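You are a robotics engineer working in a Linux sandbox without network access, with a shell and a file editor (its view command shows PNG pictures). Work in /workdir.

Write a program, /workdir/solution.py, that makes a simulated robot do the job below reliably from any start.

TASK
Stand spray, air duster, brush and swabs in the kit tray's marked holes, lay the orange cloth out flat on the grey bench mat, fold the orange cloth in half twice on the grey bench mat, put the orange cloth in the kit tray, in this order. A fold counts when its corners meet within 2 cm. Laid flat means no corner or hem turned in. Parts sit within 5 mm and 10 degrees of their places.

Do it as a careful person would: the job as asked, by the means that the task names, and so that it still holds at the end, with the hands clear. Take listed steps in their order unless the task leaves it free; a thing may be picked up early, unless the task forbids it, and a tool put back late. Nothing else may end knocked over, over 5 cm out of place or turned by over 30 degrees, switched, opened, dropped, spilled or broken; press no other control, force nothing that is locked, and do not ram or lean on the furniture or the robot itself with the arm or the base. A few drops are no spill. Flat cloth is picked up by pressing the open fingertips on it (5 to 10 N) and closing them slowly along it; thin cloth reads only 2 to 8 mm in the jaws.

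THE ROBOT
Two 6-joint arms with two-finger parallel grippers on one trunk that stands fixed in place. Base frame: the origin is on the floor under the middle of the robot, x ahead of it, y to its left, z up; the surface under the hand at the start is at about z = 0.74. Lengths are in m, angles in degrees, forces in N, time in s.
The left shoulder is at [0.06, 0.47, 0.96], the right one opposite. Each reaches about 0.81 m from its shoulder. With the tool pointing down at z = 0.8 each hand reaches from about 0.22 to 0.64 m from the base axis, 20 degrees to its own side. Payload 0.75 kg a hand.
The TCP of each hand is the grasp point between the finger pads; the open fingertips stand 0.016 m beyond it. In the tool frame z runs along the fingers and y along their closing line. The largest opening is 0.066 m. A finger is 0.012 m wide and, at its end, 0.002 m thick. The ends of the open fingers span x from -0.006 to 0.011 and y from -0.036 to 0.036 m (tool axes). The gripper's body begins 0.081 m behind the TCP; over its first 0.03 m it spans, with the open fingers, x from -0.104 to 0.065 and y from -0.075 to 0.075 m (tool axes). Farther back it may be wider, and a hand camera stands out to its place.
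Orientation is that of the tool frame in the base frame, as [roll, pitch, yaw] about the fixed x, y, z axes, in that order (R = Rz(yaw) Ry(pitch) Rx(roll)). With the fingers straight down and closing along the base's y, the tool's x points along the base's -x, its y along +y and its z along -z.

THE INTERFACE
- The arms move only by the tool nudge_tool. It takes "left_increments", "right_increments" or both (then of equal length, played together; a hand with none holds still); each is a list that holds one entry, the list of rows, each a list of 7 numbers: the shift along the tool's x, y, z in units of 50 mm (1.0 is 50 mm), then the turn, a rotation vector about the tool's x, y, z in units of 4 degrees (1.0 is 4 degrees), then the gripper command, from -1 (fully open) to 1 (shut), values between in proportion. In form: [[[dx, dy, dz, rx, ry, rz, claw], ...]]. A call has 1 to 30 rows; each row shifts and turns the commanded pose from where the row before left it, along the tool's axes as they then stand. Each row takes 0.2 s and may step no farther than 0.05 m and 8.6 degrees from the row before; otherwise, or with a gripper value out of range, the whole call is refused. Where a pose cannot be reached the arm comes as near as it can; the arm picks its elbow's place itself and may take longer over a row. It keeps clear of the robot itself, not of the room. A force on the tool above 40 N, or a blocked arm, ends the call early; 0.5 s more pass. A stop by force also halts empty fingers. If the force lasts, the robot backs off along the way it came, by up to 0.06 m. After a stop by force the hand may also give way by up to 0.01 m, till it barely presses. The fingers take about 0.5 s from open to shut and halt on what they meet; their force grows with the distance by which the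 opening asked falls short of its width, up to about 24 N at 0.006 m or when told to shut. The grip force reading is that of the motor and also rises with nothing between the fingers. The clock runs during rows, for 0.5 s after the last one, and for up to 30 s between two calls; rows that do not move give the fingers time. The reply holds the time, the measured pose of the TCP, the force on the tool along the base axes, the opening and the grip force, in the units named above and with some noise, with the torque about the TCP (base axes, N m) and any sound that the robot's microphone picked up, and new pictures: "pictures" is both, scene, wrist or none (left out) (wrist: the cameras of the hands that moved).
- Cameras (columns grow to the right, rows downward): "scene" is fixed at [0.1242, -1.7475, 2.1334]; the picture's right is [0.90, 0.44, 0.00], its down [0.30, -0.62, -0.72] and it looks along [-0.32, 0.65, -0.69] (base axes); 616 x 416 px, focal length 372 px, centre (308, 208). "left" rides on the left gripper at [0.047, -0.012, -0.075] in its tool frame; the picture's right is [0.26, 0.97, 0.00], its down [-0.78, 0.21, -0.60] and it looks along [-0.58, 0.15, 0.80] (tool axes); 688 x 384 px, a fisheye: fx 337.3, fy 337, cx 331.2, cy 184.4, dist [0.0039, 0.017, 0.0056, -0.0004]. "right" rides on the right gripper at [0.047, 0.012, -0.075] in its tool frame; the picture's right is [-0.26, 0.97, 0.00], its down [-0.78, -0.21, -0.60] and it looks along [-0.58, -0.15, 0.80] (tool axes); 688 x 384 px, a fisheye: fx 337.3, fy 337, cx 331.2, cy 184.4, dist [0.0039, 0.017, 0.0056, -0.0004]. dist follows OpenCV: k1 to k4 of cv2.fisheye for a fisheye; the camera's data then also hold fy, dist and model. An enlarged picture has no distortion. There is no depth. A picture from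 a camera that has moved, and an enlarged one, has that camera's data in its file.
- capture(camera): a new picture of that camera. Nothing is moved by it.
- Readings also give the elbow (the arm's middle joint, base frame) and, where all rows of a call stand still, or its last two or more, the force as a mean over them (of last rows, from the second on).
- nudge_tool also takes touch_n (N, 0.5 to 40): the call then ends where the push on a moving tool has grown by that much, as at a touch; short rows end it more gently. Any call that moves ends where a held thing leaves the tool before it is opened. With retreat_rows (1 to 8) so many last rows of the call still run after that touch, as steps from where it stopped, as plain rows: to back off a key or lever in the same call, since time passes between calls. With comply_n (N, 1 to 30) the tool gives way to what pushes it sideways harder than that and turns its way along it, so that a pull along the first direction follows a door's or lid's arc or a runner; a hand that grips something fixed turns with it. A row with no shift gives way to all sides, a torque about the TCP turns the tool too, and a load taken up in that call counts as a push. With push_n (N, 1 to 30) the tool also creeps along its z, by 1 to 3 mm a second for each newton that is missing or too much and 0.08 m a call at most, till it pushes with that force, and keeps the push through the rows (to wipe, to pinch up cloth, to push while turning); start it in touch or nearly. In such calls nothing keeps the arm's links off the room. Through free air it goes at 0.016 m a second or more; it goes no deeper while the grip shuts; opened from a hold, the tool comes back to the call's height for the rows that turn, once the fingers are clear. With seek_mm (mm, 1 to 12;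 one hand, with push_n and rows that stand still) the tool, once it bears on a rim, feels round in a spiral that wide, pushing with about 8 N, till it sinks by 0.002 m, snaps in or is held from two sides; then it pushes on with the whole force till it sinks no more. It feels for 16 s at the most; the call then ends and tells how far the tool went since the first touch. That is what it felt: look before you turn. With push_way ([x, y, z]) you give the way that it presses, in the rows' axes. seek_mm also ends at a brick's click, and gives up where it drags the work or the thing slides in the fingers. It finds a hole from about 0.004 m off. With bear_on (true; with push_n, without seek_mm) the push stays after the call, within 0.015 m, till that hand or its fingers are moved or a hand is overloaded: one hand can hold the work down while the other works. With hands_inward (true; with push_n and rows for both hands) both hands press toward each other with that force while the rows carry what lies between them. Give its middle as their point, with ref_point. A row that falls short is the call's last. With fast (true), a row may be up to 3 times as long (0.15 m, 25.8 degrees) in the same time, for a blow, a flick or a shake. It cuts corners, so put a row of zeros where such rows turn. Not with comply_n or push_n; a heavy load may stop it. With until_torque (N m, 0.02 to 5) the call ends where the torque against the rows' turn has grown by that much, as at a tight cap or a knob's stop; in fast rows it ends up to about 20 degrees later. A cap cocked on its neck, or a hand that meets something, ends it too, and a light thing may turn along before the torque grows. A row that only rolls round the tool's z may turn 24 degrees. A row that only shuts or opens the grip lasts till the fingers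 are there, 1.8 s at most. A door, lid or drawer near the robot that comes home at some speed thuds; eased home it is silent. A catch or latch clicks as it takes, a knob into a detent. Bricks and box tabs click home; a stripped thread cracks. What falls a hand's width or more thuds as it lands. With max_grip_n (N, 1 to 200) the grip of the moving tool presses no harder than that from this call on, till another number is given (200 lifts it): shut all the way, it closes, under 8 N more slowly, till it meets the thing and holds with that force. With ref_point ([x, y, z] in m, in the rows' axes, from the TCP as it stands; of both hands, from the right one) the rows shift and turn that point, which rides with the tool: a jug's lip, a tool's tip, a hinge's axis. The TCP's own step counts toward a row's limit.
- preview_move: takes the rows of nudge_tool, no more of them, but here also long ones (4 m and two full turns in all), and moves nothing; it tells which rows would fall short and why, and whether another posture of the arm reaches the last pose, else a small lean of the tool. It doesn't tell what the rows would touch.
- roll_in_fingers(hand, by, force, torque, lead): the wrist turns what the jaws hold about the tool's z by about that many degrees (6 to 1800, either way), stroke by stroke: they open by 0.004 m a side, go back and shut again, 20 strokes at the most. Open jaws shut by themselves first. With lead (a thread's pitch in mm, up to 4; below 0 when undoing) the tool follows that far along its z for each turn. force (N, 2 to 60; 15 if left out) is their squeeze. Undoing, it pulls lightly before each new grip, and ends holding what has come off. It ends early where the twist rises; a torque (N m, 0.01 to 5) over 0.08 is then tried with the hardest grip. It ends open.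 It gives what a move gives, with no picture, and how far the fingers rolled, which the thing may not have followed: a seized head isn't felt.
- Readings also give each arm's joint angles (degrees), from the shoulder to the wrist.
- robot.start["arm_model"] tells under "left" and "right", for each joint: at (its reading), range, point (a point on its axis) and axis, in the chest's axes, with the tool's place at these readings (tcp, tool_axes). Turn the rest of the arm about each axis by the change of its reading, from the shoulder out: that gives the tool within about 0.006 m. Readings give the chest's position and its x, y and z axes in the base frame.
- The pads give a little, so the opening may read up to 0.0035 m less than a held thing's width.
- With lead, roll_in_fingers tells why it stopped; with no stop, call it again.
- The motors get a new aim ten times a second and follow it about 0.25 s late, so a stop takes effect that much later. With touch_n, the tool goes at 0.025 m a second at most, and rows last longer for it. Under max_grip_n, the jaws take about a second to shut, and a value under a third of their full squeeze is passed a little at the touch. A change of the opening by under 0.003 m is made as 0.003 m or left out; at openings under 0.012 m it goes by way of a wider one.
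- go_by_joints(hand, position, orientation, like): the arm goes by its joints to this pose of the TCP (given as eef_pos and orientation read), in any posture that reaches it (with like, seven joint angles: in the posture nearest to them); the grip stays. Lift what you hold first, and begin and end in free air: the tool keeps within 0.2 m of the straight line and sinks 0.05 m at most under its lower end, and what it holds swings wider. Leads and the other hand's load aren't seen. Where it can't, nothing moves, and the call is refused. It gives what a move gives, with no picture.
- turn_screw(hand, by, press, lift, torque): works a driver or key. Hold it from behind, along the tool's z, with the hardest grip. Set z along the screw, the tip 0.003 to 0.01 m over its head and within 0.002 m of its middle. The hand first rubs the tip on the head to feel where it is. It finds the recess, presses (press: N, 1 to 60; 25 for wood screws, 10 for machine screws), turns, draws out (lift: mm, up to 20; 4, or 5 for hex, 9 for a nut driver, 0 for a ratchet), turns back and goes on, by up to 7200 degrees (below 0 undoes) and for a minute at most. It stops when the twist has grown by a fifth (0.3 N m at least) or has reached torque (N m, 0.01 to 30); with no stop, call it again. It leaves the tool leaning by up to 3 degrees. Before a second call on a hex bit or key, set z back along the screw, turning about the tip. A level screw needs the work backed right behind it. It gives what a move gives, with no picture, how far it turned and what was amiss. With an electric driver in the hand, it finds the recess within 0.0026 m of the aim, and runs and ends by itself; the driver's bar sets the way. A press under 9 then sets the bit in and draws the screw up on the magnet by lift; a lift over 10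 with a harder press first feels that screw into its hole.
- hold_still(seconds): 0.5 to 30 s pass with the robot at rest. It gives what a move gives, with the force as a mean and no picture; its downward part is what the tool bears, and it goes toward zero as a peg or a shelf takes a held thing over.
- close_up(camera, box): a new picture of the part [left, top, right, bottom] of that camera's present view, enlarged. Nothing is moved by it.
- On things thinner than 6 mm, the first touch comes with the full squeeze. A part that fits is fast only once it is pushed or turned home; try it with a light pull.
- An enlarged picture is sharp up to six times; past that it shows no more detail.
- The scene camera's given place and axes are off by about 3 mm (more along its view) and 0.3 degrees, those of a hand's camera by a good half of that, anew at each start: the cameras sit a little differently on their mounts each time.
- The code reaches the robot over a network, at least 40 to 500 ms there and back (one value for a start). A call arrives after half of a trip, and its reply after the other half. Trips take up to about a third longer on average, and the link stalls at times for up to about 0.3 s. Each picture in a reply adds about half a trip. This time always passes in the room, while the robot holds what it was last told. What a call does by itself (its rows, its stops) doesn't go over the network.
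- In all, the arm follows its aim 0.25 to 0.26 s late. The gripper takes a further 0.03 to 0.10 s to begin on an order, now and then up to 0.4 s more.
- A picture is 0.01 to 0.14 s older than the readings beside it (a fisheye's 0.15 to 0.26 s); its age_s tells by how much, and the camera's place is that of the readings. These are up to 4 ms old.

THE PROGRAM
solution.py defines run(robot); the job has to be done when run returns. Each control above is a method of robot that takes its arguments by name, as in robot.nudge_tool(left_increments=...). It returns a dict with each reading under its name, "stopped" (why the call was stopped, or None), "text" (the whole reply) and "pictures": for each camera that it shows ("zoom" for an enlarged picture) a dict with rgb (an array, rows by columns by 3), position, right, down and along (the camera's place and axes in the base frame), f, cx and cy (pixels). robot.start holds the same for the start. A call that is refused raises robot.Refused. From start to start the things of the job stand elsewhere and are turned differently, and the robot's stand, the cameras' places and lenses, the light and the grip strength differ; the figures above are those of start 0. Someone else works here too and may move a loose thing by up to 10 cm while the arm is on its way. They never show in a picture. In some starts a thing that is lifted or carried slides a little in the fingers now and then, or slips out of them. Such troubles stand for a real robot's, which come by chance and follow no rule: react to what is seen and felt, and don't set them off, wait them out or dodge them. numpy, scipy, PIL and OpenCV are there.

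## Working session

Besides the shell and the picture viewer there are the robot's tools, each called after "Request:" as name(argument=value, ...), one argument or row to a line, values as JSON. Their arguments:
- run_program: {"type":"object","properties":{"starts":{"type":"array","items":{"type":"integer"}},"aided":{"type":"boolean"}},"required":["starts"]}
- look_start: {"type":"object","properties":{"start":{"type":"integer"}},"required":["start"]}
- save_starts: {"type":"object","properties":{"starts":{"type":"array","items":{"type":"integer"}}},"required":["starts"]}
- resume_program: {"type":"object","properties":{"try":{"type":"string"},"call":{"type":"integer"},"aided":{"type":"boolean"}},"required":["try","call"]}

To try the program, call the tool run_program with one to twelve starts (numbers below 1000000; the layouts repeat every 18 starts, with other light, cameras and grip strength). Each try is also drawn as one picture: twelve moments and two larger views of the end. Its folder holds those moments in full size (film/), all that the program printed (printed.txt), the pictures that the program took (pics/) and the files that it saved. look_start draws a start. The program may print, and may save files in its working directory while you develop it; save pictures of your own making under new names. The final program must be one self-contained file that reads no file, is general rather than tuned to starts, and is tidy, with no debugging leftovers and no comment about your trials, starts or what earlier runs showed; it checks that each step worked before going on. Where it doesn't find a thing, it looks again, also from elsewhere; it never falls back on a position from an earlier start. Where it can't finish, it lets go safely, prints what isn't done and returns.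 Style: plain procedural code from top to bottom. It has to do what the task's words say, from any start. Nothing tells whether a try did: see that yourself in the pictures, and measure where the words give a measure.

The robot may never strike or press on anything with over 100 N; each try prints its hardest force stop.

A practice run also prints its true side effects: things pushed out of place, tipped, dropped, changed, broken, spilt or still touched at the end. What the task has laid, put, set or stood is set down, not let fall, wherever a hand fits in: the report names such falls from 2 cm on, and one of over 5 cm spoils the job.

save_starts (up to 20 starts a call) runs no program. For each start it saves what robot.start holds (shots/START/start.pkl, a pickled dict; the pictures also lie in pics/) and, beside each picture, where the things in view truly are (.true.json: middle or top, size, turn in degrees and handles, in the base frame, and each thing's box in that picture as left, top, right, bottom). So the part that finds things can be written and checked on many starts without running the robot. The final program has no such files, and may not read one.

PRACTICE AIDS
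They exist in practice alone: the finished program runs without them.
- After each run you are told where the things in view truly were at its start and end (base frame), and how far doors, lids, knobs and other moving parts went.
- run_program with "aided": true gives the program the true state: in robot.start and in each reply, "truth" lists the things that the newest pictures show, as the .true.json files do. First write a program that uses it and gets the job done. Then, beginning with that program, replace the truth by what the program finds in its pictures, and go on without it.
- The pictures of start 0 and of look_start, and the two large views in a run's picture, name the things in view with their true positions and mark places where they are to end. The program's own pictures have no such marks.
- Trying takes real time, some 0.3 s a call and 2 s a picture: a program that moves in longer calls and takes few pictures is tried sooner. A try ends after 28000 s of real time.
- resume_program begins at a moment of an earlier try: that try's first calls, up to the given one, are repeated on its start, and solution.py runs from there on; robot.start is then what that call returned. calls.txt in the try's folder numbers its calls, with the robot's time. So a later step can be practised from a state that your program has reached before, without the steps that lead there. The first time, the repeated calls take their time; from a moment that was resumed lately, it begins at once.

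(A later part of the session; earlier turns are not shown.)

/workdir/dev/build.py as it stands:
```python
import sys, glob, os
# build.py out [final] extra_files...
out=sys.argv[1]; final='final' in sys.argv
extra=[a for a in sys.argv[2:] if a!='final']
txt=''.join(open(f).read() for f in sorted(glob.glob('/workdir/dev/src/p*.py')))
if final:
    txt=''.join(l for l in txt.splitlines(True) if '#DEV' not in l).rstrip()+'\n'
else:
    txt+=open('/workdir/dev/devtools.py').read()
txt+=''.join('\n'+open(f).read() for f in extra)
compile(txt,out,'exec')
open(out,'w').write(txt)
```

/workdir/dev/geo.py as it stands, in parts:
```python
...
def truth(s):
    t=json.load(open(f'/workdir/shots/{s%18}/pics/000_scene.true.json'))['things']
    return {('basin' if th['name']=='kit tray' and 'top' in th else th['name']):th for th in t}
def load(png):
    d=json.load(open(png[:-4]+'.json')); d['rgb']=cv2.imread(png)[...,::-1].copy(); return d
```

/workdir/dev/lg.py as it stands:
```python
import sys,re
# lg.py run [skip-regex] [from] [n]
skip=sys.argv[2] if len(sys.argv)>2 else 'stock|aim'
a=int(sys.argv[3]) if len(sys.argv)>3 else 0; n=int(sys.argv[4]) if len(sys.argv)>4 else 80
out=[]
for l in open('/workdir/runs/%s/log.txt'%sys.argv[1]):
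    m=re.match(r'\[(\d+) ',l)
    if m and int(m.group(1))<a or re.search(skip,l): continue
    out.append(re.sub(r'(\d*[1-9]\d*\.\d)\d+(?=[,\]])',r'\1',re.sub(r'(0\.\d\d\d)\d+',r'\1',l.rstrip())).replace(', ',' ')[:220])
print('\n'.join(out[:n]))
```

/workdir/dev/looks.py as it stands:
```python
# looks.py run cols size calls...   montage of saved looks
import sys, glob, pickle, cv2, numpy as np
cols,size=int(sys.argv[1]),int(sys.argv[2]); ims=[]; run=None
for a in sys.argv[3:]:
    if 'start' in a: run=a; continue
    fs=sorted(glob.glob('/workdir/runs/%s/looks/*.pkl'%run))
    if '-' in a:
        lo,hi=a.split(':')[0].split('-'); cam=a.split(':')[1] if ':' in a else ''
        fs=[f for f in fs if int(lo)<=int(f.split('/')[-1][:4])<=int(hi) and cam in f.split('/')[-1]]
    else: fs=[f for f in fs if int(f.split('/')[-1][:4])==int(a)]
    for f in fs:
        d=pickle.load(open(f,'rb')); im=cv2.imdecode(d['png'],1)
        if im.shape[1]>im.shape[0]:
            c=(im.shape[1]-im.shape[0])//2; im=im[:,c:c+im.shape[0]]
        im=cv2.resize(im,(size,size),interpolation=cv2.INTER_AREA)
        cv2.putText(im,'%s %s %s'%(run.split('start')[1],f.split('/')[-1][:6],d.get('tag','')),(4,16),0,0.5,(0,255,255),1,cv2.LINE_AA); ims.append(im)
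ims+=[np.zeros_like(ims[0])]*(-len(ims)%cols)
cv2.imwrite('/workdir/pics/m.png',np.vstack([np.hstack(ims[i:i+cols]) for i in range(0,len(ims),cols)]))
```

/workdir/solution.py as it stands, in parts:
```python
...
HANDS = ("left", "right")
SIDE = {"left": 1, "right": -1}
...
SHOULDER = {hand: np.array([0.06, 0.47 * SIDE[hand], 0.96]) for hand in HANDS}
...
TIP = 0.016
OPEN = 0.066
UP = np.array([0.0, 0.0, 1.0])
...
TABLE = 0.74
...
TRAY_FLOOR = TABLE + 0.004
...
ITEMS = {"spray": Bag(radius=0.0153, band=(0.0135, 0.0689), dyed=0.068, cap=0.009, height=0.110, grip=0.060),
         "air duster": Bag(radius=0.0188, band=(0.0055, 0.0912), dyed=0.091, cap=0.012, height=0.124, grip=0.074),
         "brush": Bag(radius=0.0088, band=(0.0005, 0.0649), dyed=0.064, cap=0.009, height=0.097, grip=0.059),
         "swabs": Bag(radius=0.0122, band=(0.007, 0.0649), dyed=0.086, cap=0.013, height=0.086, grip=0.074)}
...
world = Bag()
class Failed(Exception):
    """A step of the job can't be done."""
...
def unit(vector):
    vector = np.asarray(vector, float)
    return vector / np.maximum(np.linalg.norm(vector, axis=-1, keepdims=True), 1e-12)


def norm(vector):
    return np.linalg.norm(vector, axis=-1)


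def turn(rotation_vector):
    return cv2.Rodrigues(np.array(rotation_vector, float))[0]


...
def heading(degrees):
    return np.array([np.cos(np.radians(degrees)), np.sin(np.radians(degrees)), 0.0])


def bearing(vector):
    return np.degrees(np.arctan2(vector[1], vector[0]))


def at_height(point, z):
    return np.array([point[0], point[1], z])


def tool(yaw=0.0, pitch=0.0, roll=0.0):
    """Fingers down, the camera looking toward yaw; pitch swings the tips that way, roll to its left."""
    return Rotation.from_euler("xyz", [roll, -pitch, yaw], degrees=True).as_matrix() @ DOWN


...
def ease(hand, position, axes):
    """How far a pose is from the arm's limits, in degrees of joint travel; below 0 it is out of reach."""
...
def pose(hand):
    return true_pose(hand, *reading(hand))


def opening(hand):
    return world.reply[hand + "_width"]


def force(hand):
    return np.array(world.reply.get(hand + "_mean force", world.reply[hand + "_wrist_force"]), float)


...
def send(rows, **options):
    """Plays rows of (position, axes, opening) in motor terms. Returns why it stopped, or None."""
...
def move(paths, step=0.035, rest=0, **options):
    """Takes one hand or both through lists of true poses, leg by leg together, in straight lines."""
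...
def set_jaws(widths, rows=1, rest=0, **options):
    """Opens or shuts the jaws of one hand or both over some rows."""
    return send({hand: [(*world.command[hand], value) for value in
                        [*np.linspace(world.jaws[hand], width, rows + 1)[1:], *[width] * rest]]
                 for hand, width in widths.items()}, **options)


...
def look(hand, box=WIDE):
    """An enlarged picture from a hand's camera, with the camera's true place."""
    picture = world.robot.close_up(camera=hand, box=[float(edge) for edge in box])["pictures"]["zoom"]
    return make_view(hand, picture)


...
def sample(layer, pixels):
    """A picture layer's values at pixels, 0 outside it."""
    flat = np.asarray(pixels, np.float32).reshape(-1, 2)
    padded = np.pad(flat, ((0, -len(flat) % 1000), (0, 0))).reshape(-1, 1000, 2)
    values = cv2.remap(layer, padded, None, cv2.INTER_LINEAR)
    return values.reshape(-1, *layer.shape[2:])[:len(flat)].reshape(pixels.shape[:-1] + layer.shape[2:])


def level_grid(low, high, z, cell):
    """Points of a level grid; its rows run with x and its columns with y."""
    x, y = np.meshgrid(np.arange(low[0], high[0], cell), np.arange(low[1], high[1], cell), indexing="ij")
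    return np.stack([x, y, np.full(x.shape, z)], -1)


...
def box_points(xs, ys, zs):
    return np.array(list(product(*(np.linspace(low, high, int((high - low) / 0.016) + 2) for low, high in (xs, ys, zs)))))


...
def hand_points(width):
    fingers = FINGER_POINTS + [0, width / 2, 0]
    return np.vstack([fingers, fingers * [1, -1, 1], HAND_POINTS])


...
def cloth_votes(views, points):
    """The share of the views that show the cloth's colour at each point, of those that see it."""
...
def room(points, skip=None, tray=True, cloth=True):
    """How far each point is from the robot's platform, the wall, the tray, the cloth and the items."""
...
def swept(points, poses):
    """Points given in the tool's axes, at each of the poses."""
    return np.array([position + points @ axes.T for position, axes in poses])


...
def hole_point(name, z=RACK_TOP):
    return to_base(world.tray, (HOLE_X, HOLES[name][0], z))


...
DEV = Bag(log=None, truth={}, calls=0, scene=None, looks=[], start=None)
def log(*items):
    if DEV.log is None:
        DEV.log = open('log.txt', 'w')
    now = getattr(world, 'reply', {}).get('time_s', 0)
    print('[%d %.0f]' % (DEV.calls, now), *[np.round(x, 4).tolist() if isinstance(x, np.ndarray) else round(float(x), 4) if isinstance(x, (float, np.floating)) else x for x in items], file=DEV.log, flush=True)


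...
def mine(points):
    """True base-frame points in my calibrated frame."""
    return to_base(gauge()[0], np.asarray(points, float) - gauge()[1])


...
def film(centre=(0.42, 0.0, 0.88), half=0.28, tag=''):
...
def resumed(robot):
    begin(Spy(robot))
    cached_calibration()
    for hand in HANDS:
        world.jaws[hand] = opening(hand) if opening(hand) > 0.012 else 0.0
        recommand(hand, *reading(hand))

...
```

View /workdir/pics/m.png

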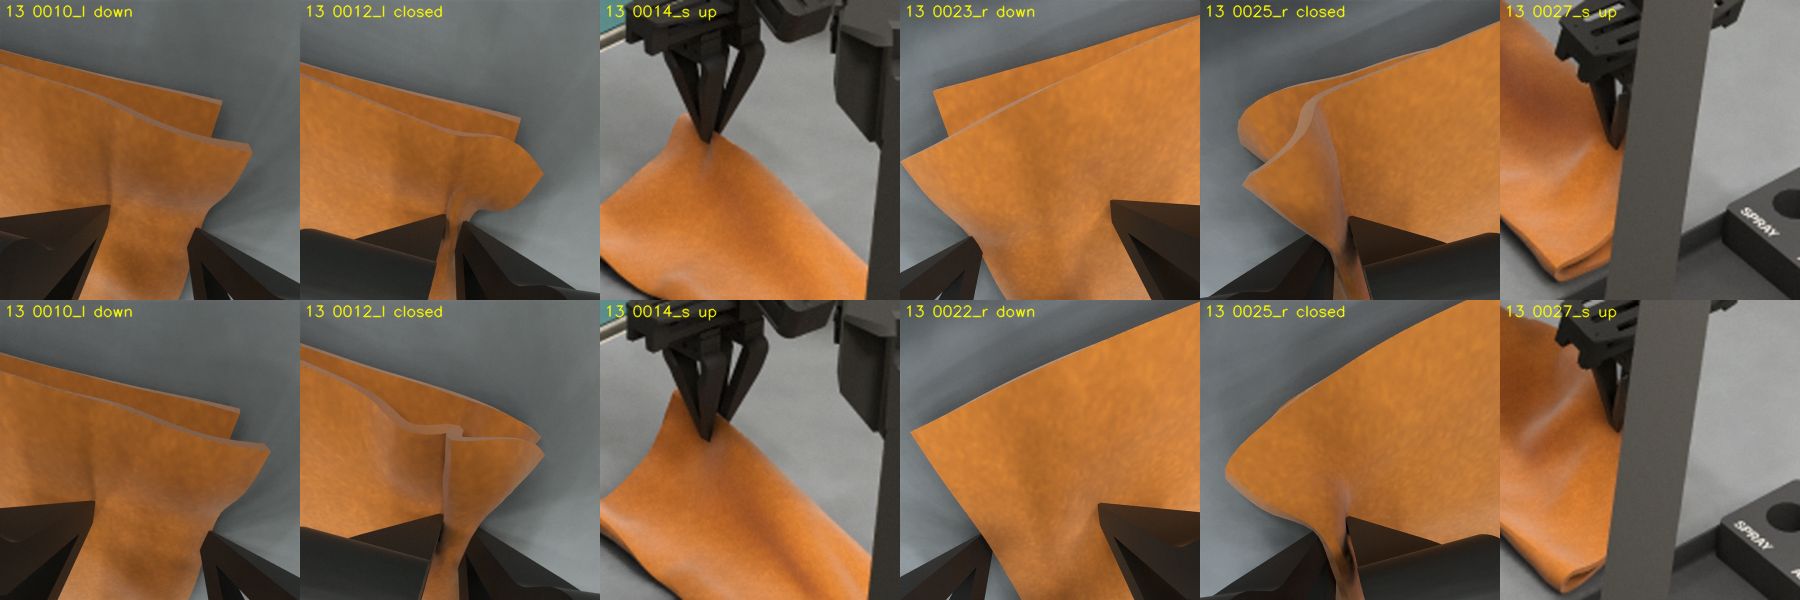

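```bash
cd /workdir
python3 - <<'EOF'
import json,glob,numpy as np
for s in range(18):
    T={}
    for f in glob.glob(f'/workdir/shots/{s}/**/*.true.json',recursive=True):
        d=json.load(open(f)); d=d if isinstance(d,list) else d.get('things',d)
        for t in d: T.setdefault(t['name']+('_top' if 'top' in t else ''),t)
    m=T['grey bench mat_top']['top']; c=T['orange cloth']
    if s==0: print([(k,np.round(v.get('centre',v.get('top')),2).tolist(),np.round(v.get('size',[0]),2).tolist()) for k,v in T.items() if 'key cap' not in k])
    print(s,'d',round(m[0]-.484,3),round(m[1]+.048,3),'cloth',np.round(c['centre'][:2],2),(np.array(c['own_corners'])*1000).round().astype(int).tolist(),c['lies_open'])
EOF
cat dev/src/p45_room.py; sed -n 1,110p dev/src/p30_look.py
```

```text
[('screen spray bottle', [0.55, 0.11, 0.8], [0.03, 0.03, 0.11]), ('air duster can', [0.48, 0.25, 0.8], [0.04, 0.04, 0.12]), ('keyboard brush', [0.28, 0.2, 0.79], [0.02, 0.02, 0.1]), ('swab tube', [0.41, 0.28, 0.78], [0.03, 0.03, 0.09]), ('orange cloth', [0.44, -0.01, 0.76], [0]), ('grey bench mat_top', [0.48, -0.05, 0.74], [0.74, 0.68]), ('kit tray_top', [0.32, -0.29, 0.74], [0.21, 0.22]), ('kit tray', [0.36, -0.29, 0.76], [0.22, 0.31, 0.03])]
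0 d 0.0 0.0 cloth [ 0.44 -0.01] [[341, 14, 764], [435, -32, 743], [410, -93, 793], [514, 125, 743]] 0.3
1 d 0.0 0.0 cloth [ 0.38 -0.03] [[288, 24, 752], [365, -59, 742], [334, -94, 794], [448, 80, 743]] 0.27
2 d 0.0 -0.05 cloth [ 0.44 -0.04] [[348, -2, 768], [431, -70, 743], [466, -198, 763], [496, 80, 743]] 0.35
3 d 0.05 0.0 cloth [0.43 0.  ] [[332, 30, 766], [433, -22, 743], [466, -143, 743], [500, 121, 743]] 0.32
4 d 0.0 0.0 cloth [ 0.45 -0.03] [[348, 9, 767], [433, -53, 743], [527, -183, 748], [535, 100, 745]] 0.38
5 d 0.0 0.05 cloth [0.38 0.04] [[286, 101, 750], [356, 19, 742], [391, -102, 743], [456, 156, 743]] 0.34
6 d 0.05 0.0 cloth [ 0.45 -0.02] [[361, 16, 746], [441, -41, 743], [429, -88, 793], [532, 122, 743]] 0.29
7 d 0.1 0.0 cloth [ 0.46 -0.02] [[362, -11, 766], [455, -37, 743], [509, -158, 743], [508, 126, 743]] 0.35
8 d 0.0 -0.05 cloth [ 0.37 -0.06] [[271, -49, 761], [366, -84, 743], [464, -183, 773], [426, 61, 743]] 0.34
9 d 0.1 0.0 cloth [ 0.53 -0.02] [[425, -2, 769], [529, -41, 743], [587, -159, 743], [575, 112, 743]] 0.35
10 d 0.0 0.0 cloth [0.4  0.03] [[296, 49, 743], [389, 5, 743], [470, -102, 743], [463, 167, 743]] 0.35
11 d 0.0 0.1 cloth [0.37 0.11] [[272, 152, 750], [363, 85, 743], [350, 27, 777], [440, 232, 742]] 0.3
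12 d 0.05 -0.1 cloth [ 0.42 -0.09] [[321, -70, 767], [424, -109, 743], [498, -231, 743], [480, 42, 743]] 0.36
13 d 0.0 0.0 cloth [ 0.43 -0.02] [[327, 3, 770], [427, -42, 743], [493, -153, 778], [482, 118, 743]] 0.35
14 d 0.0 0.0 cloth [ 0.46 -0.02] [[369, 32, 758], [451, -40, 743], [503, -170, 743], [545, 113, 743]] 0.36
15 d 0.05 0.1 cloth [0.39 0.09] [[308, 158, 745], [378, 67, 743], [352, 34, 775], [463, 199, 743]] 0.29
16 d 0.0 0.05 cloth [0.41 0.04] [[312, 64, 768], [415, 25, 743], [481, -82, 745], [461, 175, 743]] 0.35
17 d 0.0 0.0 cloth [ 0.35 -0.03] [[251, 3, 768], [343, -53, 743], [389, -182, 772], [429, 83, 743]] 0.35
# ---------------------------------------------------------------- what is in the way

HEAP_CELL = 0.005


def box_points(xs, ys, zs):
    return np.array(list(product(*(np.linspace(low, high, int((high - low) / 0.016) + 2) for low, high in (xs, ys, zs)))))


HAND_POINTS = np.vstack([box_points((-0.03, 0.03), (-0.075, 0.075), (-0.09, -0.076)),
                         box_points((0.043, 0.068), (-0.025, 0.025), (-0.085, -0.072)),
                         box_points((-0.117, -0.06), (-0.025, 0.025), (-0.11, -0.097))])
FINGER_POINTS = np.array([FINGER[corner] + share * (FINGER[corner + 4] - FINGER[corner])
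                          for corner in range(4) for share in np.linspace(0, 1, 7)])


def hand_points(width):
    fingers = FINGER_POINTS + [0, width / 2, 0]
    return np.vstack([fingers, fingers * [1, -1, 1], HAND_POINTS])


def item_points(name, place):
    """Points round an item's foot and its middle."""
    foot, axis = place
    first = unit(np.cross(axis, (0.6, 0.8, 0.01)))
    ring = np.array([turn(axis * angle) @ first for angle in np.arange(8) * np.pi / 4]) * ITEMS[name].radius
    return np.vstack([foot + ring + height * axis for height in (0, 0.025, 0.05)])


def cloth_votes(views, points):
    """The share of the views that show the cloth's colour at each point, of those that see it."""
    seen = orange = 0.0
    for view in views:
        pixels = project(view, points)
        clear = sample(view.clear, pixels) > 0.99
        seen, orange = seen + clear, orange + (clear & (sample(tint(view, "cloth"), pixels) > 1))
    return orange / np.maximum(seen, 1)


def map_heap(views):
    """Notes, level by level, how far each place on the mat is from the cloth."""
    reach = np.add(MAT_HALF, 0.1)
    world.heap, filled = [], True
    for height in (0.004, 0.018, 0.032, 0.046):
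        grid = to_base(world.mat, level_grid(-reach, reach, TABLE + height, HEAP_CELL))
        filled = cv2.morphologyEx((filled & (cloth_votes(views, grid) > 0.55)).astype(np.uint8),
                                  cv2.MORPH_OPEN, np.ones((2, 2))) > 0
        distances = cv2.distanceTransform((~filled).astype(np.uint8), cv2.DIST_L2, 3) * HEAP_CELL
        world.heap.append((TABLE + height + 0.016, np.minimum(distances, 1)))


def box_distance(points, low, high):
    return norm(np.maximum(np.maximum(np.subtract(low, points), points - high), 0))


def cloth_distance(points):
    cells = (to_frame(world.mat, points)[..., :2] + np.add(MAT_HALF, 0.1)) / HEAP_CELL
    distance = np.ones(points.shape[:-1])
    for top, distances in world.heap:
        rows, columns = (np.clip(np.round(cells[..., k]).astype(int), 0, distances.shape[k] - 1) for k in (0, 1))
        distance = np.minimum(distance, np.hypot(distances[rows, columns], np.maximum(points[..., 2] - top, 0)))
    return distance


def room(points, skip=None, tray=True, cloth=True):
    """How far each point is from the robot's platform, the wall, the tray, the cloth and the items."""
    points = np.asarray(points, float)
    distances = [box_distance(points, (-1, -1, 0), (PLATFORM_FRONT, 1, PLATFORM_TOP)),
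                 MAT_HALF[0] - to_frame(world.mat, points)[..., 0]]
    if tray:
        distances.append(box_distance(to_frame(world.tray, points), (*np.negative(TRAY_HALF), 0), (*TRAY_HALF, RACK_TOP)))
    if cloth:
        distances.append(cloth_distance(points))
    for name, (foot, axis) in world.places.items():
        if name != skip:
            item = ITEMS[name]
            along = (points - foot) @ axis
            sideways = norm(points - foot - along[..., None] * axis)
            distances += [np.hypot(np.maximum(sideways - radius, 0), np.maximum(np.maximum(along - top, -along), 0))
                          for radius, top in ((max(item.radius, item.cap), item.height - 0.018), (item.cap, item.height))]
    return np.min(distances, 0)


def swept(points, poses):
    """Points given in the tool's axes, at each of the poses."""
    return np.array([position + points @ axes.T for position, axes in poses])


def route_margin(hand, path, points, skip):
    """By how much a path keeps clear of things and within reach; below 0 it falls short of what is wanted."""
    poses = [path[0]]
    for first, second in zip(path, path[1:]):
        swing = norm(tool_angles(hand, first[1]) - tool_angles(hand, second[1]))
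        count = int(norm(second[0] - first[0]) / 0.015 + swing / 8) + 1
        poses += between(hand, first, second, np.arange(1, count + 1) / count)
    cloud = swept(points, poses)
    gaps = np.minimum(room(cloud, skip), cloud[..., 2] - TABLE).min(1)
    places = np.array([position for position, _ in poses])
    wanted = np.min([gaps[end] - 0.002 + 0.15 * norm((places - places[end])[:, :2]) for end in (0, -1)], 0)
    reach = np.array([ease(hand, *each) for each in poses[::2] + poses[-1:]])
    return min((gaps - np.minimum(wanted, 0.022)).min(), 0.002 * (reach.min() - min(reach[0], reach[-1], 2)))


def route(hand, start, goal, points, skip=None):
    """A way from one pose to another over whatever is between, no higher than it has to be, and its margin."""
    def over(end, level, inward):
        return at_height(end[0] + inward * unit(at_height(SHOULDER[hand] - end[0], 0)), max(end[0][2], level)), end[1]

    best = -np.inf, [goal]
    for first, last in ((0, 0), (0.05, 0), (0, 0.05), (0.05, 0.05), (0.12, 0.12)):
        for level in np.arange(min(start[0][2], goal[0][2]), max(start[0][2], goal[0][2], 1.0), 0.025):
            path = [over(start, start[0][2] + 0.03, 0)] * (first > 0) + [over(start, level, first), over(goal, level, last)]
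            path += [over(goal, goal[0][2] + 0.03, 0)] * (last > 0) + [goal]
            margin = route_margin(hand, [start] + path, points, skip)
            if margin >= 0:
                return margin, path
            best = max(best, (margin, path), key=lambda option: option[0])
    return best


def travel(hand, goal, points=None, skip=None, step=0.035):
    """Takes a hand to a pose by a clear way. Returns why it stopped, or None."""
    margin, path = route(hand, pose(hand), goal, hand_points(world.jaws[hand]) if points is None else points, skip)
    log("route", margin, len(path)) if margin < 0 else 0  #DEV
    path = [way for before, way in zip([pose(hand)] + path, path) if way is goal or norm(way[0] - before[0]) > 1e-4]
    return move({hand: path}, step)


def park(*hands):
    """Takes empty hands up and aside."""
    paths = {}
    for hand in hands:
        position, axes = pose(hand)
        paths[hand] = [(at_height(position, max(position[2], 0.93)), axes), mirrored(hand, 0.32, 0.30, 1.04, -35, 12, 0)]
    move(paths, 0.045, rest=1)


# ---------------------------------------------------------------- pictures

# Corners of a finger in the tool's axes; y counts outward from its pad.
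FINGER = np.array([(x, y, z) for xs, ys, z in (((-0.002, 0.009), (0, 0.003), TIP), ((-0.03, 0.034), (0, 0.03), -0.047))
                   for x in xs for y in ys])
WIDE, NEAR = (50, 0, 620, 100), (150, 0, 520, 60)


def look(hand, box=WIDE):
    """An enlarged picture from a hand's camera, with the camera's true place."""
    picture = world.robot.close_up(camera=hand, box=[float(edge) for edge in box])["pictures"]["zoom"]
    return make_view(hand, picture)


def make_view(hand, picture):
    left, _, right = np.linalg.svd(np.column_stack([picture["right"], picture["down"], picture["along"]]))
    view = Bag(hand=hand, f=picture["f"], centre=np.array([picture["cx"], picture["cy"]]) - 0.5,
               read=(np.array(picture["position"], float), left @ right), tool=reading(hand),
               arm=posture(hand, *reading(hand)), play=np.zeros(6), marks=[], tints={})
    view.rgb = cv2.GaussianBlur(np.asarray(picture["rgb"], np.float32), (0, 0), 0.7)
    logs = np.log(view.rgb + 12)
    view.grey, view.light = view.rgb.mean(2), logs.mean(2)
    view.blueness = logs[..., 2] - logs[..., 0]
    view.greenness = logs[..., 1] - (logs[..., 0] + logs[..., 2]) / 2
    fingers = np.zeros(view.grey.shape, np.uint8)
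    view.position, view.axes = view.read
    for side in (-1, 1):
        corners = view.tool[0] + ((FINGER + [0, opening(hand) / 2, 0]) * [1, side, 1]) @ view.tool[1].T
        cv2.fillConvexPoly(fingers, cv2.convexHull(np.round(project(view, corners)).astype(np.int32)), 1)
    view.clear = (cv2.distanceTransform(1 - fingers, cv2.DIST_L2, 3) > 0.035 * view.f).astype(np.float32)
    place_view(view)
    return view


def place_view(view):
    rotation, shift = correction(view.hand, view.arm, view.play)
    error, (position, axes) = world.error[view.hand], view.read
    view.position = rotation @ (position + axes @ error[11:14]) + shift
    view.axes = rotation @ axes @ turn(error[14:17])


def project(view, points):
    """Pixels of points; those behind the camera land far outside the picture."""
    seen = (np.asarray(points, float) - view.position) @ view.axes
    return np.clip(view.f * seen[..., :2] / np.maximum(seen[..., 2:], 1e-4) + view.centre, -3e4, 3e4)


def camera_rays(view, pixels):
    pixels = np.asarray(pixels, float)
    return np.concatenate([(pixels - view.centre) / view.f, np.ones(pixels.shape[:-1] + (1,))], -1)


def on_level(view, pixels, z):
    """Where the pixels' rays meet the height z."""
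    rays = camera_rays(view, pixels) @ view.axes.T
    return view.position + rays * ((z - view.position[2]) / np.minimum(rays[..., 2], -1e-3))[..., None]


def sample(layer, pixels):
    """A picture layer's values at pixels, 0 outside it."""
    flat = np.asarray(pixels, np.float32).reshape(-1, 2)
    padded = np.pad(flat, ((0, -len(flat) % 1000), (0, 0))).reshape(-1, 1000, 2)
    values = cv2.remap(layer, padded, None, cv2.INTER_LINEAR)
    return values.reshape(-1, *layer.shape[2:])[:len(flat)].reshape(pixels.shape[:-1] + layer.shape[2:])


def level_grid(low, high, z, cell):
    """Points of a level grid; its rows run with x and its columns with y."""
    x, y = np.meshgrid(np.arange(low[0], high[0], cell), np.arange(low[1], high[1], cell), indexing="ij")
    return np.stack([x, y, np.full(x.shape, z)], -1)


def mat_colour(view):
    """Brightness, blueness and greenness of the mat: the commonest light, dull colour on the bench."""
    frame, half = (world.mat, 0.3) if world.mat is not None else ((0.5, -0.03, 0), 0.22)
    pixels = project(view, to_base(frame, level_grid((-half, -half), (half, half), TABLE, 0.005)))
    values = np.stack([sample(layer, pixels) for layer in (view.grey, view.blueness, view.greenness)], -1)
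    usable = (sample(view.clear, pixels) > 0.99) & (abs(values[..., 1]) < 0.45) & (abs(values[..., 2]) < 0.15)
    if usable.sum() < 30:
        return np.array([np.percentile(view.grey, 75), 0.1, 0.0])
    values = values[usable]
    return np.median(values[values[:, 0] > 0.7 * np.percentile(values[:, 0], 85)], 0)


def tint(view, name, colours=COLOURS):
    """How strongly each pixel has a thing's colour; it counts as that colour from 1 on."""
    if name not in view.tints:
        angle, narrow, least = colours[name]
        x, y, _ = heading(angle).astype(np.float32)
        blue, green = view.blueness - world.cast[view.hand][1], view.greenness - world.cast[view.hand][2]
        view.tints[name] = ((x * blue + y * green - narrow * abs(x * green - y * blue)) / least).astype(np.float32)
    return view.tints[name]


def profiles(view, points, normals, reach, width, tangents=None):
    """Pixels on short lines across an edge at its points, and the pixels per metre across it."""
    pixels = project(view, points)
    tangents = np.cross(UP, normals) if tangents is None else tangents
    along = unit(project(view, points + 1e-3 * tangents) - pixels)
    across = along[:, ::-1] * [-1, 1]
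    scale = ((project(view, points + 1e-3 * normals) - pixels) * across).sum(1) * 1e3
    across *= np.where(scale < 0, -1, 1)[:, None]
    offsets, sideways = np.arange(-reach - 5, reach + 5.1, 0.5), np.arange(-width, width + 0.1)
    grid = (pixels[:, None, None] + offsets[:, None, None] * across[:, None, None]
            + sideways[:, None] * along[:, None, None])
    return grid, abs(scale)


def peaks(response, grid, least):
    """Which profiles have a clear peak, and its pixel on each."""
```

View /workdir/start0/pics/000_scene.png

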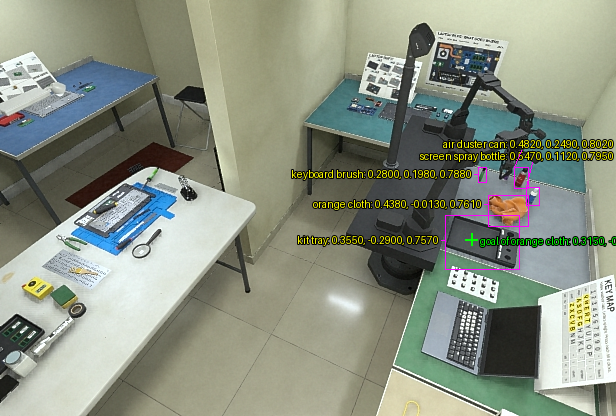

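```bash
cd /workdir && grep -n "^def " dev/src/p30_look.py dev/src/p40_things.py dev/src/p50_items.py | cut -d: -f3- | tr '\n' ';' ; echo; grep -n -A14 "^def plan_view" dev/src/p30_look.py; cat dev/src/p35_survey.py; cat dev/off.py; cat dev/e5.py
```

```text
def look(hand, box=WIDE):;def make_view(hand, picture):;def place_view(view):;def project(view, points):;def camera_rays(view, pixels):;def on_level(view, pixels, z):;def sample(layer, pixels):;def level_grid(low, high, z, cell):;def mat_colour(view):;def tint(view, name, colours=COLOURS):;def profiles(view, points, normals, reach, width, tangents=None):;def peaks(response, grid, least):;def slope(values, sigma=1.4):;def add_marks(view, thing, pixels, points, normals, scale):;def search_mat_edges(view):;def mark_mat_edges(view, reach):;def mark_rack(view, reach):;def mark_errors(view):;def adjust(views, tolerance, free=slice(0, 40), rounds=4):;def plan_view(views, low, high, z, cell, layer):;def tray_picture(local):;def search_tray(views):;def fit_calibration(views):;def on_item(place, view, radius, heights, shares):;def band_outline(name, place, view):;def likeness(name, places, views):;def edge_strength(view, grid):;def shifted(name, place, change):;def fit_item(name, place, views, spread, reaches=(0.005, 0.0025, 0.0015)):;def cap_contrast(name, place, views):;def best_guess(name, views, level, axes, many):;def find_item(name, views):;def find_in_fingers(name, view, place):;def take_stock(views):;def look_round(places):;def search_items():;def hole_point(name, z=RACK_TOP):;def jaw_gap(name):;def backed_off(goal, distance=BACK_OFF):;def in_tool(goal, place):;def in_base(goal, hold):;def held_place(hand):;def upright_pose(hold, foot, yaw, lean=(0, 0, 0)):;def merit(hand, name, goal, lift=0.07):;def grips(hand, name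):;def best_yaw(hand, name, hold, foot, yaws, lift=0.0):;def hole_yaw(name, hold):;def grip_for_hole(name):;def free_spot(hand, name, hold):;def holds_item(hand, name):;def pick_item(hand, name, goal):;def let_go(hand, name):;def check_hold(hand, name):;def carry(hand, name, foot, yaw):;def guide(hand, yaw, foot, lean=(0, 0, 0)):;def lower(hand, yaw, aim, floor, limit, lean=(0, 0, 0)):;def stand_on_mat(hand, name):;def refit_tray(view, name):;def enter_hole(name, yaw, camera, side):;def stand_in_hole(name):;def stand_item(name):;
261:def plan_view(views, low, high, z, cell, layer):
262-    """The mean of a layer over the views, seen from above, and where any view shows it."""
263-    grid = level_grid(low, high, z, cell)
264-    total, weight = np.zeros(grid.shape[:2], np.float32), np.zeros(grid.shape[:2], np.float32)
265-    for view in views:
266-        pixels = project(view, grid)
267-        share = (sample(view.clear, pixels) > 0.99) * (unit(view.position - grid)[..., 2] ** 6).astype(np.float32)
268-        total += share * sample(layer(view), pixels)
269-        weight += share
270-    return grid, total / np.maximum(weight, 1e-6), weight > 1e-3
271-
272-
273-def tray_picture(local):
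274-    """How bright the tray and the mat round it look from above, against the mat."""
275-    x, y = local[..., 0], local[..., 1]
# Poses of the left hand for the first look round (x, y, z, yaw, pitch, roll); the right one mirrors them.
SURVEY = [(0.33, 0.14, 1.06, 0, 15, 0), (0.31, 0.15, 0.98, -38, 0, -15), (0.36, 0.30, 1.05, -45, 20, 10),
          (0.50, 0.29, 0.98, -10, 10, -20), (0.45, 0.22, 1.02, 40, 22, 10), (0.34, 0.28, 0.97, 35, -10, -10),
          (0.42, 0.20, 0.96, 5, -10, 16)]
SECOND_SURVEY = [(0.53, 0.24, 1.05, 15, 28, -10), (0.36, 0.36, 1.06, 25, 10, 15), (0.30, 0.22, 1.06, -20, -15, 0),
                 (0.42, 0.15, 1.0, -55, 10, -8)]


def mirrored(hand, x, y, z, yaw, pitch, roll):
    return np.array([x, y * SIDE[hand], z]), tool(yaw * SIDE[hand], pitch, roll * SIDE[hand])


def begin(robot):
    world.robot, world.reply = robot, robot.start
    world.error = {hand: np.zeros(17) for hand in HANDS}
    world.command = {hand: reading(hand) for hand in HANDS}
    world.jaws = {hand: OPEN for hand in HANDS}
    world.mat = world.tray = None
    world.filled, world.places, world.held, world.heap = set(), {}, {}, []


def calibrate():
    """Looks round with both hands until the mat, the tray and the arms' errors are known."""
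    views = []
    for poses in (SURVEY, SECOND_SURVEY):
        for place in poses:
            move({hand: [mirrored(hand, *place)] for hand in HANDS}, rest=1)
            views += [look(hand) for hand in HANDS]
        if fit_calibration(views):
            return views
        world.error = {hand: np.zeros(17) for hand in HANDS}
    raise Failed("the mat and the kit tray were not found")


import os, sys, glob, pickle
os.system('cd /workdir && python3 dev/build.py dev/lib.py')
sys.path.insert(0, '/workdir/dev')
from lib import *
import lib
from mont import mont
DEV.offline = True
def raw(f):
    d = pickle.load(open(f, 'rb')); d['picture']['rgb'] = cv2.imdecode(d['png'], 1)[..., ::-1].copy(); return d
def load_view(f, state=None):
    d = raw(f)
    st = d['state']
    if state is not None: st = dict(st, error=state[0], mat=state[1], tray=state[2])
    if st.get('cast') is None: st.pop('cast', 0)
    for k, v in st.items(): setattr(world, k, v)
    world.reply = d['reply']; DEV.truth = d['truth']
    v = make_view(d['camera'], d['picture']); v.name = os.path.basename(f)[:-4]; v.raw = d['picture']['rgb']; v.tag = d['tag']
    return v
def hand_looks(run):
    return [f for f in sorted(glob.glob('/workdir/runs/%s/looks/*.pkl' % run)) if 'scene' not in f]
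def survey_views(run):
    st = pickle.load(open('/workdir/runs/%s/cal.pkl' % run, 'rb'))
    V = [load_view(f, st) for f in hand_looks(run)[:14]]
    world.cast = {hand: np.median([mat_colour(view) for view in V if view.hand == hand], 0) for hand in HANDS}
    return V
def bgr(v): return np.ascontiguousarray(v.raw[..., ::-1])
def dots(im, v, P, col=(0, 0, 255), r=1):
    for u in project(v, np.asarray(P).reshape(-1, 3)):
        if abs(u).max() < 5000: cv2.circle(im, (int(round(u[0] * 16)), int(round(u[1] * 16))), int(r * 16), col, -1, cv2.LINE_AA, 4)
TRUE = {'spray': 'screen spray bottle', 'air duster': 'air duster can', 'brush': 'keyboard brush', 'swabs': 'swab tube'}
def run(robot):
    begin(Spy(robot))
    views = cached_calibration()
    try:
        take_stock(views) if views else search_items()
        for name in ITEMS:
            stand_item(name)
        park(*HANDS)
    except Failed as e:
        print('FAILED', e)
```

```bash
cd /workdir && cat > dev/ex2.py <<'EOF'
CLOTH = 0.31
CLOTH_TOP = TABLE + 0.004
CELL = 0.002
ARM_POINTS = box_points((-0.03, 0.03), (-0.03, 0.03), (-0.23, -0.11))[::3]

def corners():
    return mine(DEV.truth['orange cloth']['own_corners'])

def tip_pose(point, axes):
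    return np.asarray(point, float) - axes @ [0.0035, 0, TIP], axes

def tip(hand):
    position, axes = pose(hand)
    return position + axes @ [0.0035, 0, TIP]

def leaning(hand, point, axes, margin=4):
    hinge = np.cross(unit(at_height(point - SHOULDER[hand], 0)), UP)
    for lean in np.radians(np.arange(0, 76, 3)):
        goal = tip_pose(point, turn(hinge * lean) @ axes)
        if ease(hand, *goal) > margin:
            return goal
    raise Failed('reach %s %s' % (hand, point))

def bear_down(hands, newtons):
    for _ in range(12):
        rows = {}
        for hand in hands:
            short = newtons - force(hand)[2]
            if short > 0.2 * newtons:
                position, axes = world.command[hand]
                way = UP + 0.5 * unit(at_height(position - SHOULDER[hand], 0)) * (short < newtons - 2.5)
                rows[hand] = [(position - way * min(0.004, short * 0.0006), axes, world.jaws[hand])]
        if not rows:
            return
        send(rows)

def hover(goals, z, over=0.07):
    G = {h: tip_pose(at_height(p, z), R) for h, (p, R) in goals.items()}
    if move({h: [leaning(h, at_height(p, z + over), R, 1)] for h, (p, R) in goals.items()}, 0.04): raise Failed('hover')
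    if move({h: [(g[0] + 0.008 * UP, g[1])] for h, g in G.items()}, 0.02): raise Failed('hover')
    move({h: [(g[0] + (g[0] - pose(h)[0]) * [1, 1, 0], g[1])] for h, g in G.items()}, 0.02)

def shut(hands, push, step=0.005):
    for k in range(4):
        bear_down(hands, push)
        w = max(opening(h) for h in hands)
        widths = [*np.arange(w - step, 0.011, -step), 0.0]
        if not send({h: [(*world.command[h], x) for x in widths] for h in hands}): break

def pinch(goals, width=0.045, push=9, lift=0.03, z=TABLE + 0.006, over=0.07):
    hands = list(goals)
    for h in hands: world.jaws[h] = width
    hover(goals, z, over)
    bear_down(hands, push)
    before = {h: ((tip(h) - at_height(goals[h][0], TABLE)) * 1000).round(1).tolist() + [force(h)[2]] for h in hands}
    shut(hands, push)
    closed = {h: ((tip(h) - at_height(goals[h][0], TABLE)) * 1000).round(1).tolist() + [force(h)[2], opening(h)] for h in hands}
    move({h: [leaning(h, tip(h) + lift * UP, goals[h][1], 1)] for h in hands}, 0.012)
    for h in hands: log('pinch', h, width, before[h], np.array(closed[h]), 'lifted', opening(h))

def sure_pinch(goals, width=0.045, **kw):
    todo = dict(goals)
    for k in range(3):
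        pinch(todo, width + 0.007 * k, over=0.07 if k == 0 else 0.02, **kw)
        todo = {h: g for h, g in todo.items() if opening(h) < 0.0015}
        if not todo: return
    raise Failed('pinch')

def holding(*hands):
    log('holding', [opening(h) for h in hands])

def unpinch(hands, width=0.045, rise=0.06):
    axes = {h: pose(h)[1] for h in hands}
    for h in hands: world.jaws[h] = max(opening(h), 0.008)
    set_jaws({h: width for h in hands}, rows=int(width / 0.007))
    move({h: [leaning(h, tip(h) + rise * UP, axes[h], 1)] for h in hands}, 0.015)

def watch(centre, tag='', height=1.06):
    for h in HANDS: world.jaws[h] = OPEN
    move({h: [leaning(h, at_height(tip(h), max(tip(h)[2], 0.90)), pose(h)[1], 1),
              leaning(h, np.array([centre[0] + 0.01, centre[1] + 0.11 * SIDE[h], height]), tool(-10 * SIDE[h], 14, 0))] for h in HANDS}, 0.045, rest=2)
    DEV.tag = tag; views = [look(h) for h in HANDS]
    film((*centre[:2], 0.76), 0.2, tag)
    return views

def silhouette(views):
    grid = level_grid((0.15, -0.4), (0.85, 0.5), CLOTH_TOP, CELL)
    mask = cv2.morphologyEx((cloth_votes(views, grid) > 0.9).astype(np.uint8), cv2.MORPH_OPEN, np.ones((2, 2)))
    contour = max(cv2.findContours(mask, cv2.RETR_EXTERNAL, cv2.CHAIN_APPROX_NONE)[0], key=cv2.contourArea)
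    mask = cv2.drawContours(np.zeros_like(mask), [contour], -1, 1, -1)
    return Bag(grid=grid, depth=cv2.distanceTransform(mask, cv2.DIST_L2, 5) * CELL, outline=grid[contour[:, 0, 1], contour[:, 0, 0]])

def depth_in(shape, points):
    return sample(shape.depth, ((points - shape.grid[0, 0])[..., 1::-1]) / CELL)

def pinches(hand, shape, point, width=0.045):
    """Ways to pinch the cloth close to a point of its outline, the best first."""
    near = level_grid(point[:2] - 0.05, point[:2] + 0.05, TABLE, CELL).reshape(-1, 3)
    inward = unit(at_height(near[(depth_in(shape, near) > 0) & (norm(near - point) < 0.05)].mean(0) - point, 0))
    found = []
    for yaw in np.arange(-165, 166, 15) - 45 * SIDE[hand]:
        half = heading(yaw + 90) * width / 2
        fits = near[np.minimum(depth_in(shape, near + half), depth_in(shape, near - half)) > 0.009]
        if not len(fits): continue
        centre = fits[np.argmin(norm(fits - point))]
        for pitch in (0, 10, -10, 20, -20, 30):
            goal = tip_pose(centre, tool(yaw, pitch))
            if min(ease(hand, *goal), ease(hand, goal[0] + 0.02 * UP, goal[1])) > 3 and room(swept(hand_points(width), [goal]), cloth=False).min() > 0.012:
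                cost = norm(centre - point) + 0.02 * (heading(yaw + 90) @ inward) ** 2 + 0.0002 * abs(pitch)
                found.append(Bag(cost=cost, point=centre, yaw=yaw, pitch=pitch, axes=goal[1], tips=(centre + half, centre - half)))
                break
    return sorted(found, key=lambda each: each.cost)

def hands_gap(left, right):
    clouds = [swept(np.vstack([hand_points(0.03)[::2], ARM_POINTS]), [each])[0] for each in (left, right)]
    return norm(clouds[0][:, None] - clouds[1]).min()

def pair(shape, points):
    ways = {h: pinches(h, shape, points[h]) for h in HANDS}
    for left, right in sorted(product(*ways.values()), key=lambda p: p[0].cost + p[1].cost):
        swing = 90 - bearing(left.point - right.point)
        if max(abs(w.yaw + swing + 45 * SIDE[h]) for h, w in zip(HANDS, (left, right))) < 135 and hands_gap(tip_pose(left.point, left.axes), tip_pose(right.point, right.axes)) > 0.03:
            log('pair', [(w.point, w.yaw, w.pitch) for w in (left, right)], swing)
            return dict(zip(HANDS, (left, right))), swing
    raise Failed('no pair %s' % {h: len(w) for h, w in ways.items()})

def carry_both(way, yaws, step=0.03, rest=0):
    """way: rows of (x, y, z, half span, pitch about y)"""
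    way = np.array(way, float)
    dense = [way[0]] + [a + (b - a) * s for a, b in zip(way, way[1:]) for n in [int(np.ceil(max(norm((b - a)[:3]), 0.01) / 0.058))] for s in np.arange(1, n + 1) / n]
    stopped = move({h: [leaning(h, np.array([x, y + SIDE[h] * half, z]), turn([0, -np.radians(pitch), 0]) @ tool(yaws[h])) for x, y, z, half, pitch in dense] for h in HANDS}, step, rest=rest)
    if stopped: log('carry stopped', stopped)

def stretch(x, y, z, half, yaws, most):
    for h in np.arange(half, most, 0.005):
        carry_both([(x, y, z, h, 0)], yaws)
        log('stretch', h * 2, norm(tip('left') - tip('right')), force('left')[1], force('right')[1], [opening(h) for h in HANDS])
        if force('right')[1] - force('left')[1] > 14: break
    return h

def spread_round(shape, points, yc, span=None, tag=''):
    grips, swing = pair(shape, points)
    sure_pinch({h: (g.point, g.axes) for h, g in grips.items()})
    yaws = {h: g.yaw + swing for h, g in grips.items()}
    inner = min(norm(a - b) for a in grips['left'].tips for b in grips['right'].tips)
    slack = 0 if span is None else span - norm(points['left'] - points['right'])
    half = (inner + slack) / 2 + 0.002
    middle = (grips['left'].point + grips['right'].point) / 2
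    outward = np.cross(grips['left'].point - grips['right'].point, UP) @ (shape.outline.mean(0) - middle) < 0
    log('round', inner, slack, half, outward)
    move({h: [leaning(h, at_height(g.point, 0.90), g.axes)] for h, g in grips.items()}, 0.03)
    return yaws, half, outward
EOF
cat > dev/e13.py <<'EOF'
def stock():
    world.filled = set(ITEMS)
    world.places = {name: (hole_point(name, TRAY_FLOOR), UP) for name in ITEMS}

def steps():
    stock(); yc = 0.03
    shape = silhouette(watch((0.45, 0.0), 'first'))
    c = corners(); o = shape.outline
    a = o[np.argmin(norm(o - c[3]))]
    cand = o[abs(norm(o - a) - 0.19) < 0.003]; b = cand[np.argmax(cand[:, 0] - cand[:, 1])]
    yaws, half, outward = spread_round(shape, {'left': a, 'right': b}, yc)
    carry_both([(0.40, yc, 0.98, half - 0.015, 0), (0.30, yc, 1.05, half - 0.01, 0)], yaws)
    stretch(0.30, yc, 1.05, half - 0.01, yaws, half + 0.021)
    film((0.3, 0, 0.92), tag='hang')
    carry_both([(0.24, yc, 1.04, half, 0), (0.33, yc, 0.97, half, 0), (0.46, yc, 0.82, half, 0), (0.56, yc, 0.757, half, 0)], yaws)
    unpinch(HANDS)
    watch((0.42, yc), 'round1')

def run(robot):
    resumed(robot)
    try:
        steps()
    except Failed as e:
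        print('FAILED', e)
EOF
python3 dev/build.py solution.py dev/ex2.py dev/e13.py; tail -3 runs/014_start4/calls.txt | cut -c1-200; sed -n 178,182p runs/014_start4/calls.txt | cut -c1-150
```

```text
178 204.7 s nudge_tool
179 206.7 s nudge_tool
180 209.2 s nudge_tool
178 204.7 s nudge_tool
179 206.7 s nudge_tool
180 209.2 s nudge_tool
```

Request:
resume_program(
  try="014_start4",
  call=180,
  aided=true,
)

```text
start 4: the program ran to its end; ended at 220 s after 10 calls; force stops 0; side effects: none; picture: runs/026_start4/film.png
truly, at the start (base frame, m): screen spray bottle middle [0.259, 0.098, 0.795], turned 136.0 degrees; air duster can middle [0.602, 0.207, 0.802], turned -110.0 degrees; keyboard brush middle [0.29, 0.163, 0.788], turned -58.0 degrees; swab tube middle [0.378, 0.142, 0.783], turned -144.0 degrees; orange cloth middle [0.449, -0.031, 0.759], its own corners [[0.348, 0.009, 0.767], [0.433, -0.053, 0.743], [0.527, -0.183, 0.748], [0.535, 0.1, 0.745]], 38% lying open; grey bench mat top [0.484, -0.048, 0.74], turned -90.0 degrees; kit tray top [0.315, -0.29, 0.744], turned -90.0 degrees; kit tray middle [0.355, -0.29, 0.757], turned -90.0 degrees
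truly, at the end (base frame, m): screen spray bottle middle [0.473, -0.211, 0.799], turned 98.0 degrees; air duster can middle [0.471, -0.267, 0.806], turned -105.0 degrees; keyboard brush middle [0.471, -0.323, 0.792], turned -67.0 degrees; swab tube middle [0.471, -0.371, 0.787], turned -132.0 degrees; orange cloth middle [0.449, -0.031, 0.759], its own corners [[0.348, 0.009, 0.767], [0.433, -0.053, 0.743], [0.527, -0.183, 0.748], [0.535, 0.1, 0.745]], 38% lying open; grey bench mat top [0.484, -0.048, 0.74], turned -90.0 degrees; kit tray top [0.315, -0.29, 0.744], turned -90.0 degrees; kit tray middle [0.355, -0.29, 0.757], turned -90.0 degrees
FAILED hover
```

```bash
cd /workdir; python3 dev/lg.py 026_start4 xxx 0 40 | cut -c1-220; python3 dev/looks.py 4 450 026_start4 0-200
```

```text
[6 213] first cloth [[0.351 0.006 0.767] [0.436 -0.056 0.743] [0.529 -0.186 0.748] [0.538 0.097 0.745]] 0.38 0.805
[6 213] pair [(array([0.526 0.076 0.74 ]) np.int64(90) -10) (array([ 0.548 -0.086  0.74 ]) np.int64(180) -10)] -7.7336
[7 213] TEXT right hand out of reach approached as far as the arm can: row 14 (row 14: the arm is stretched; short by 0.012 m and 8.0 degrees)
```

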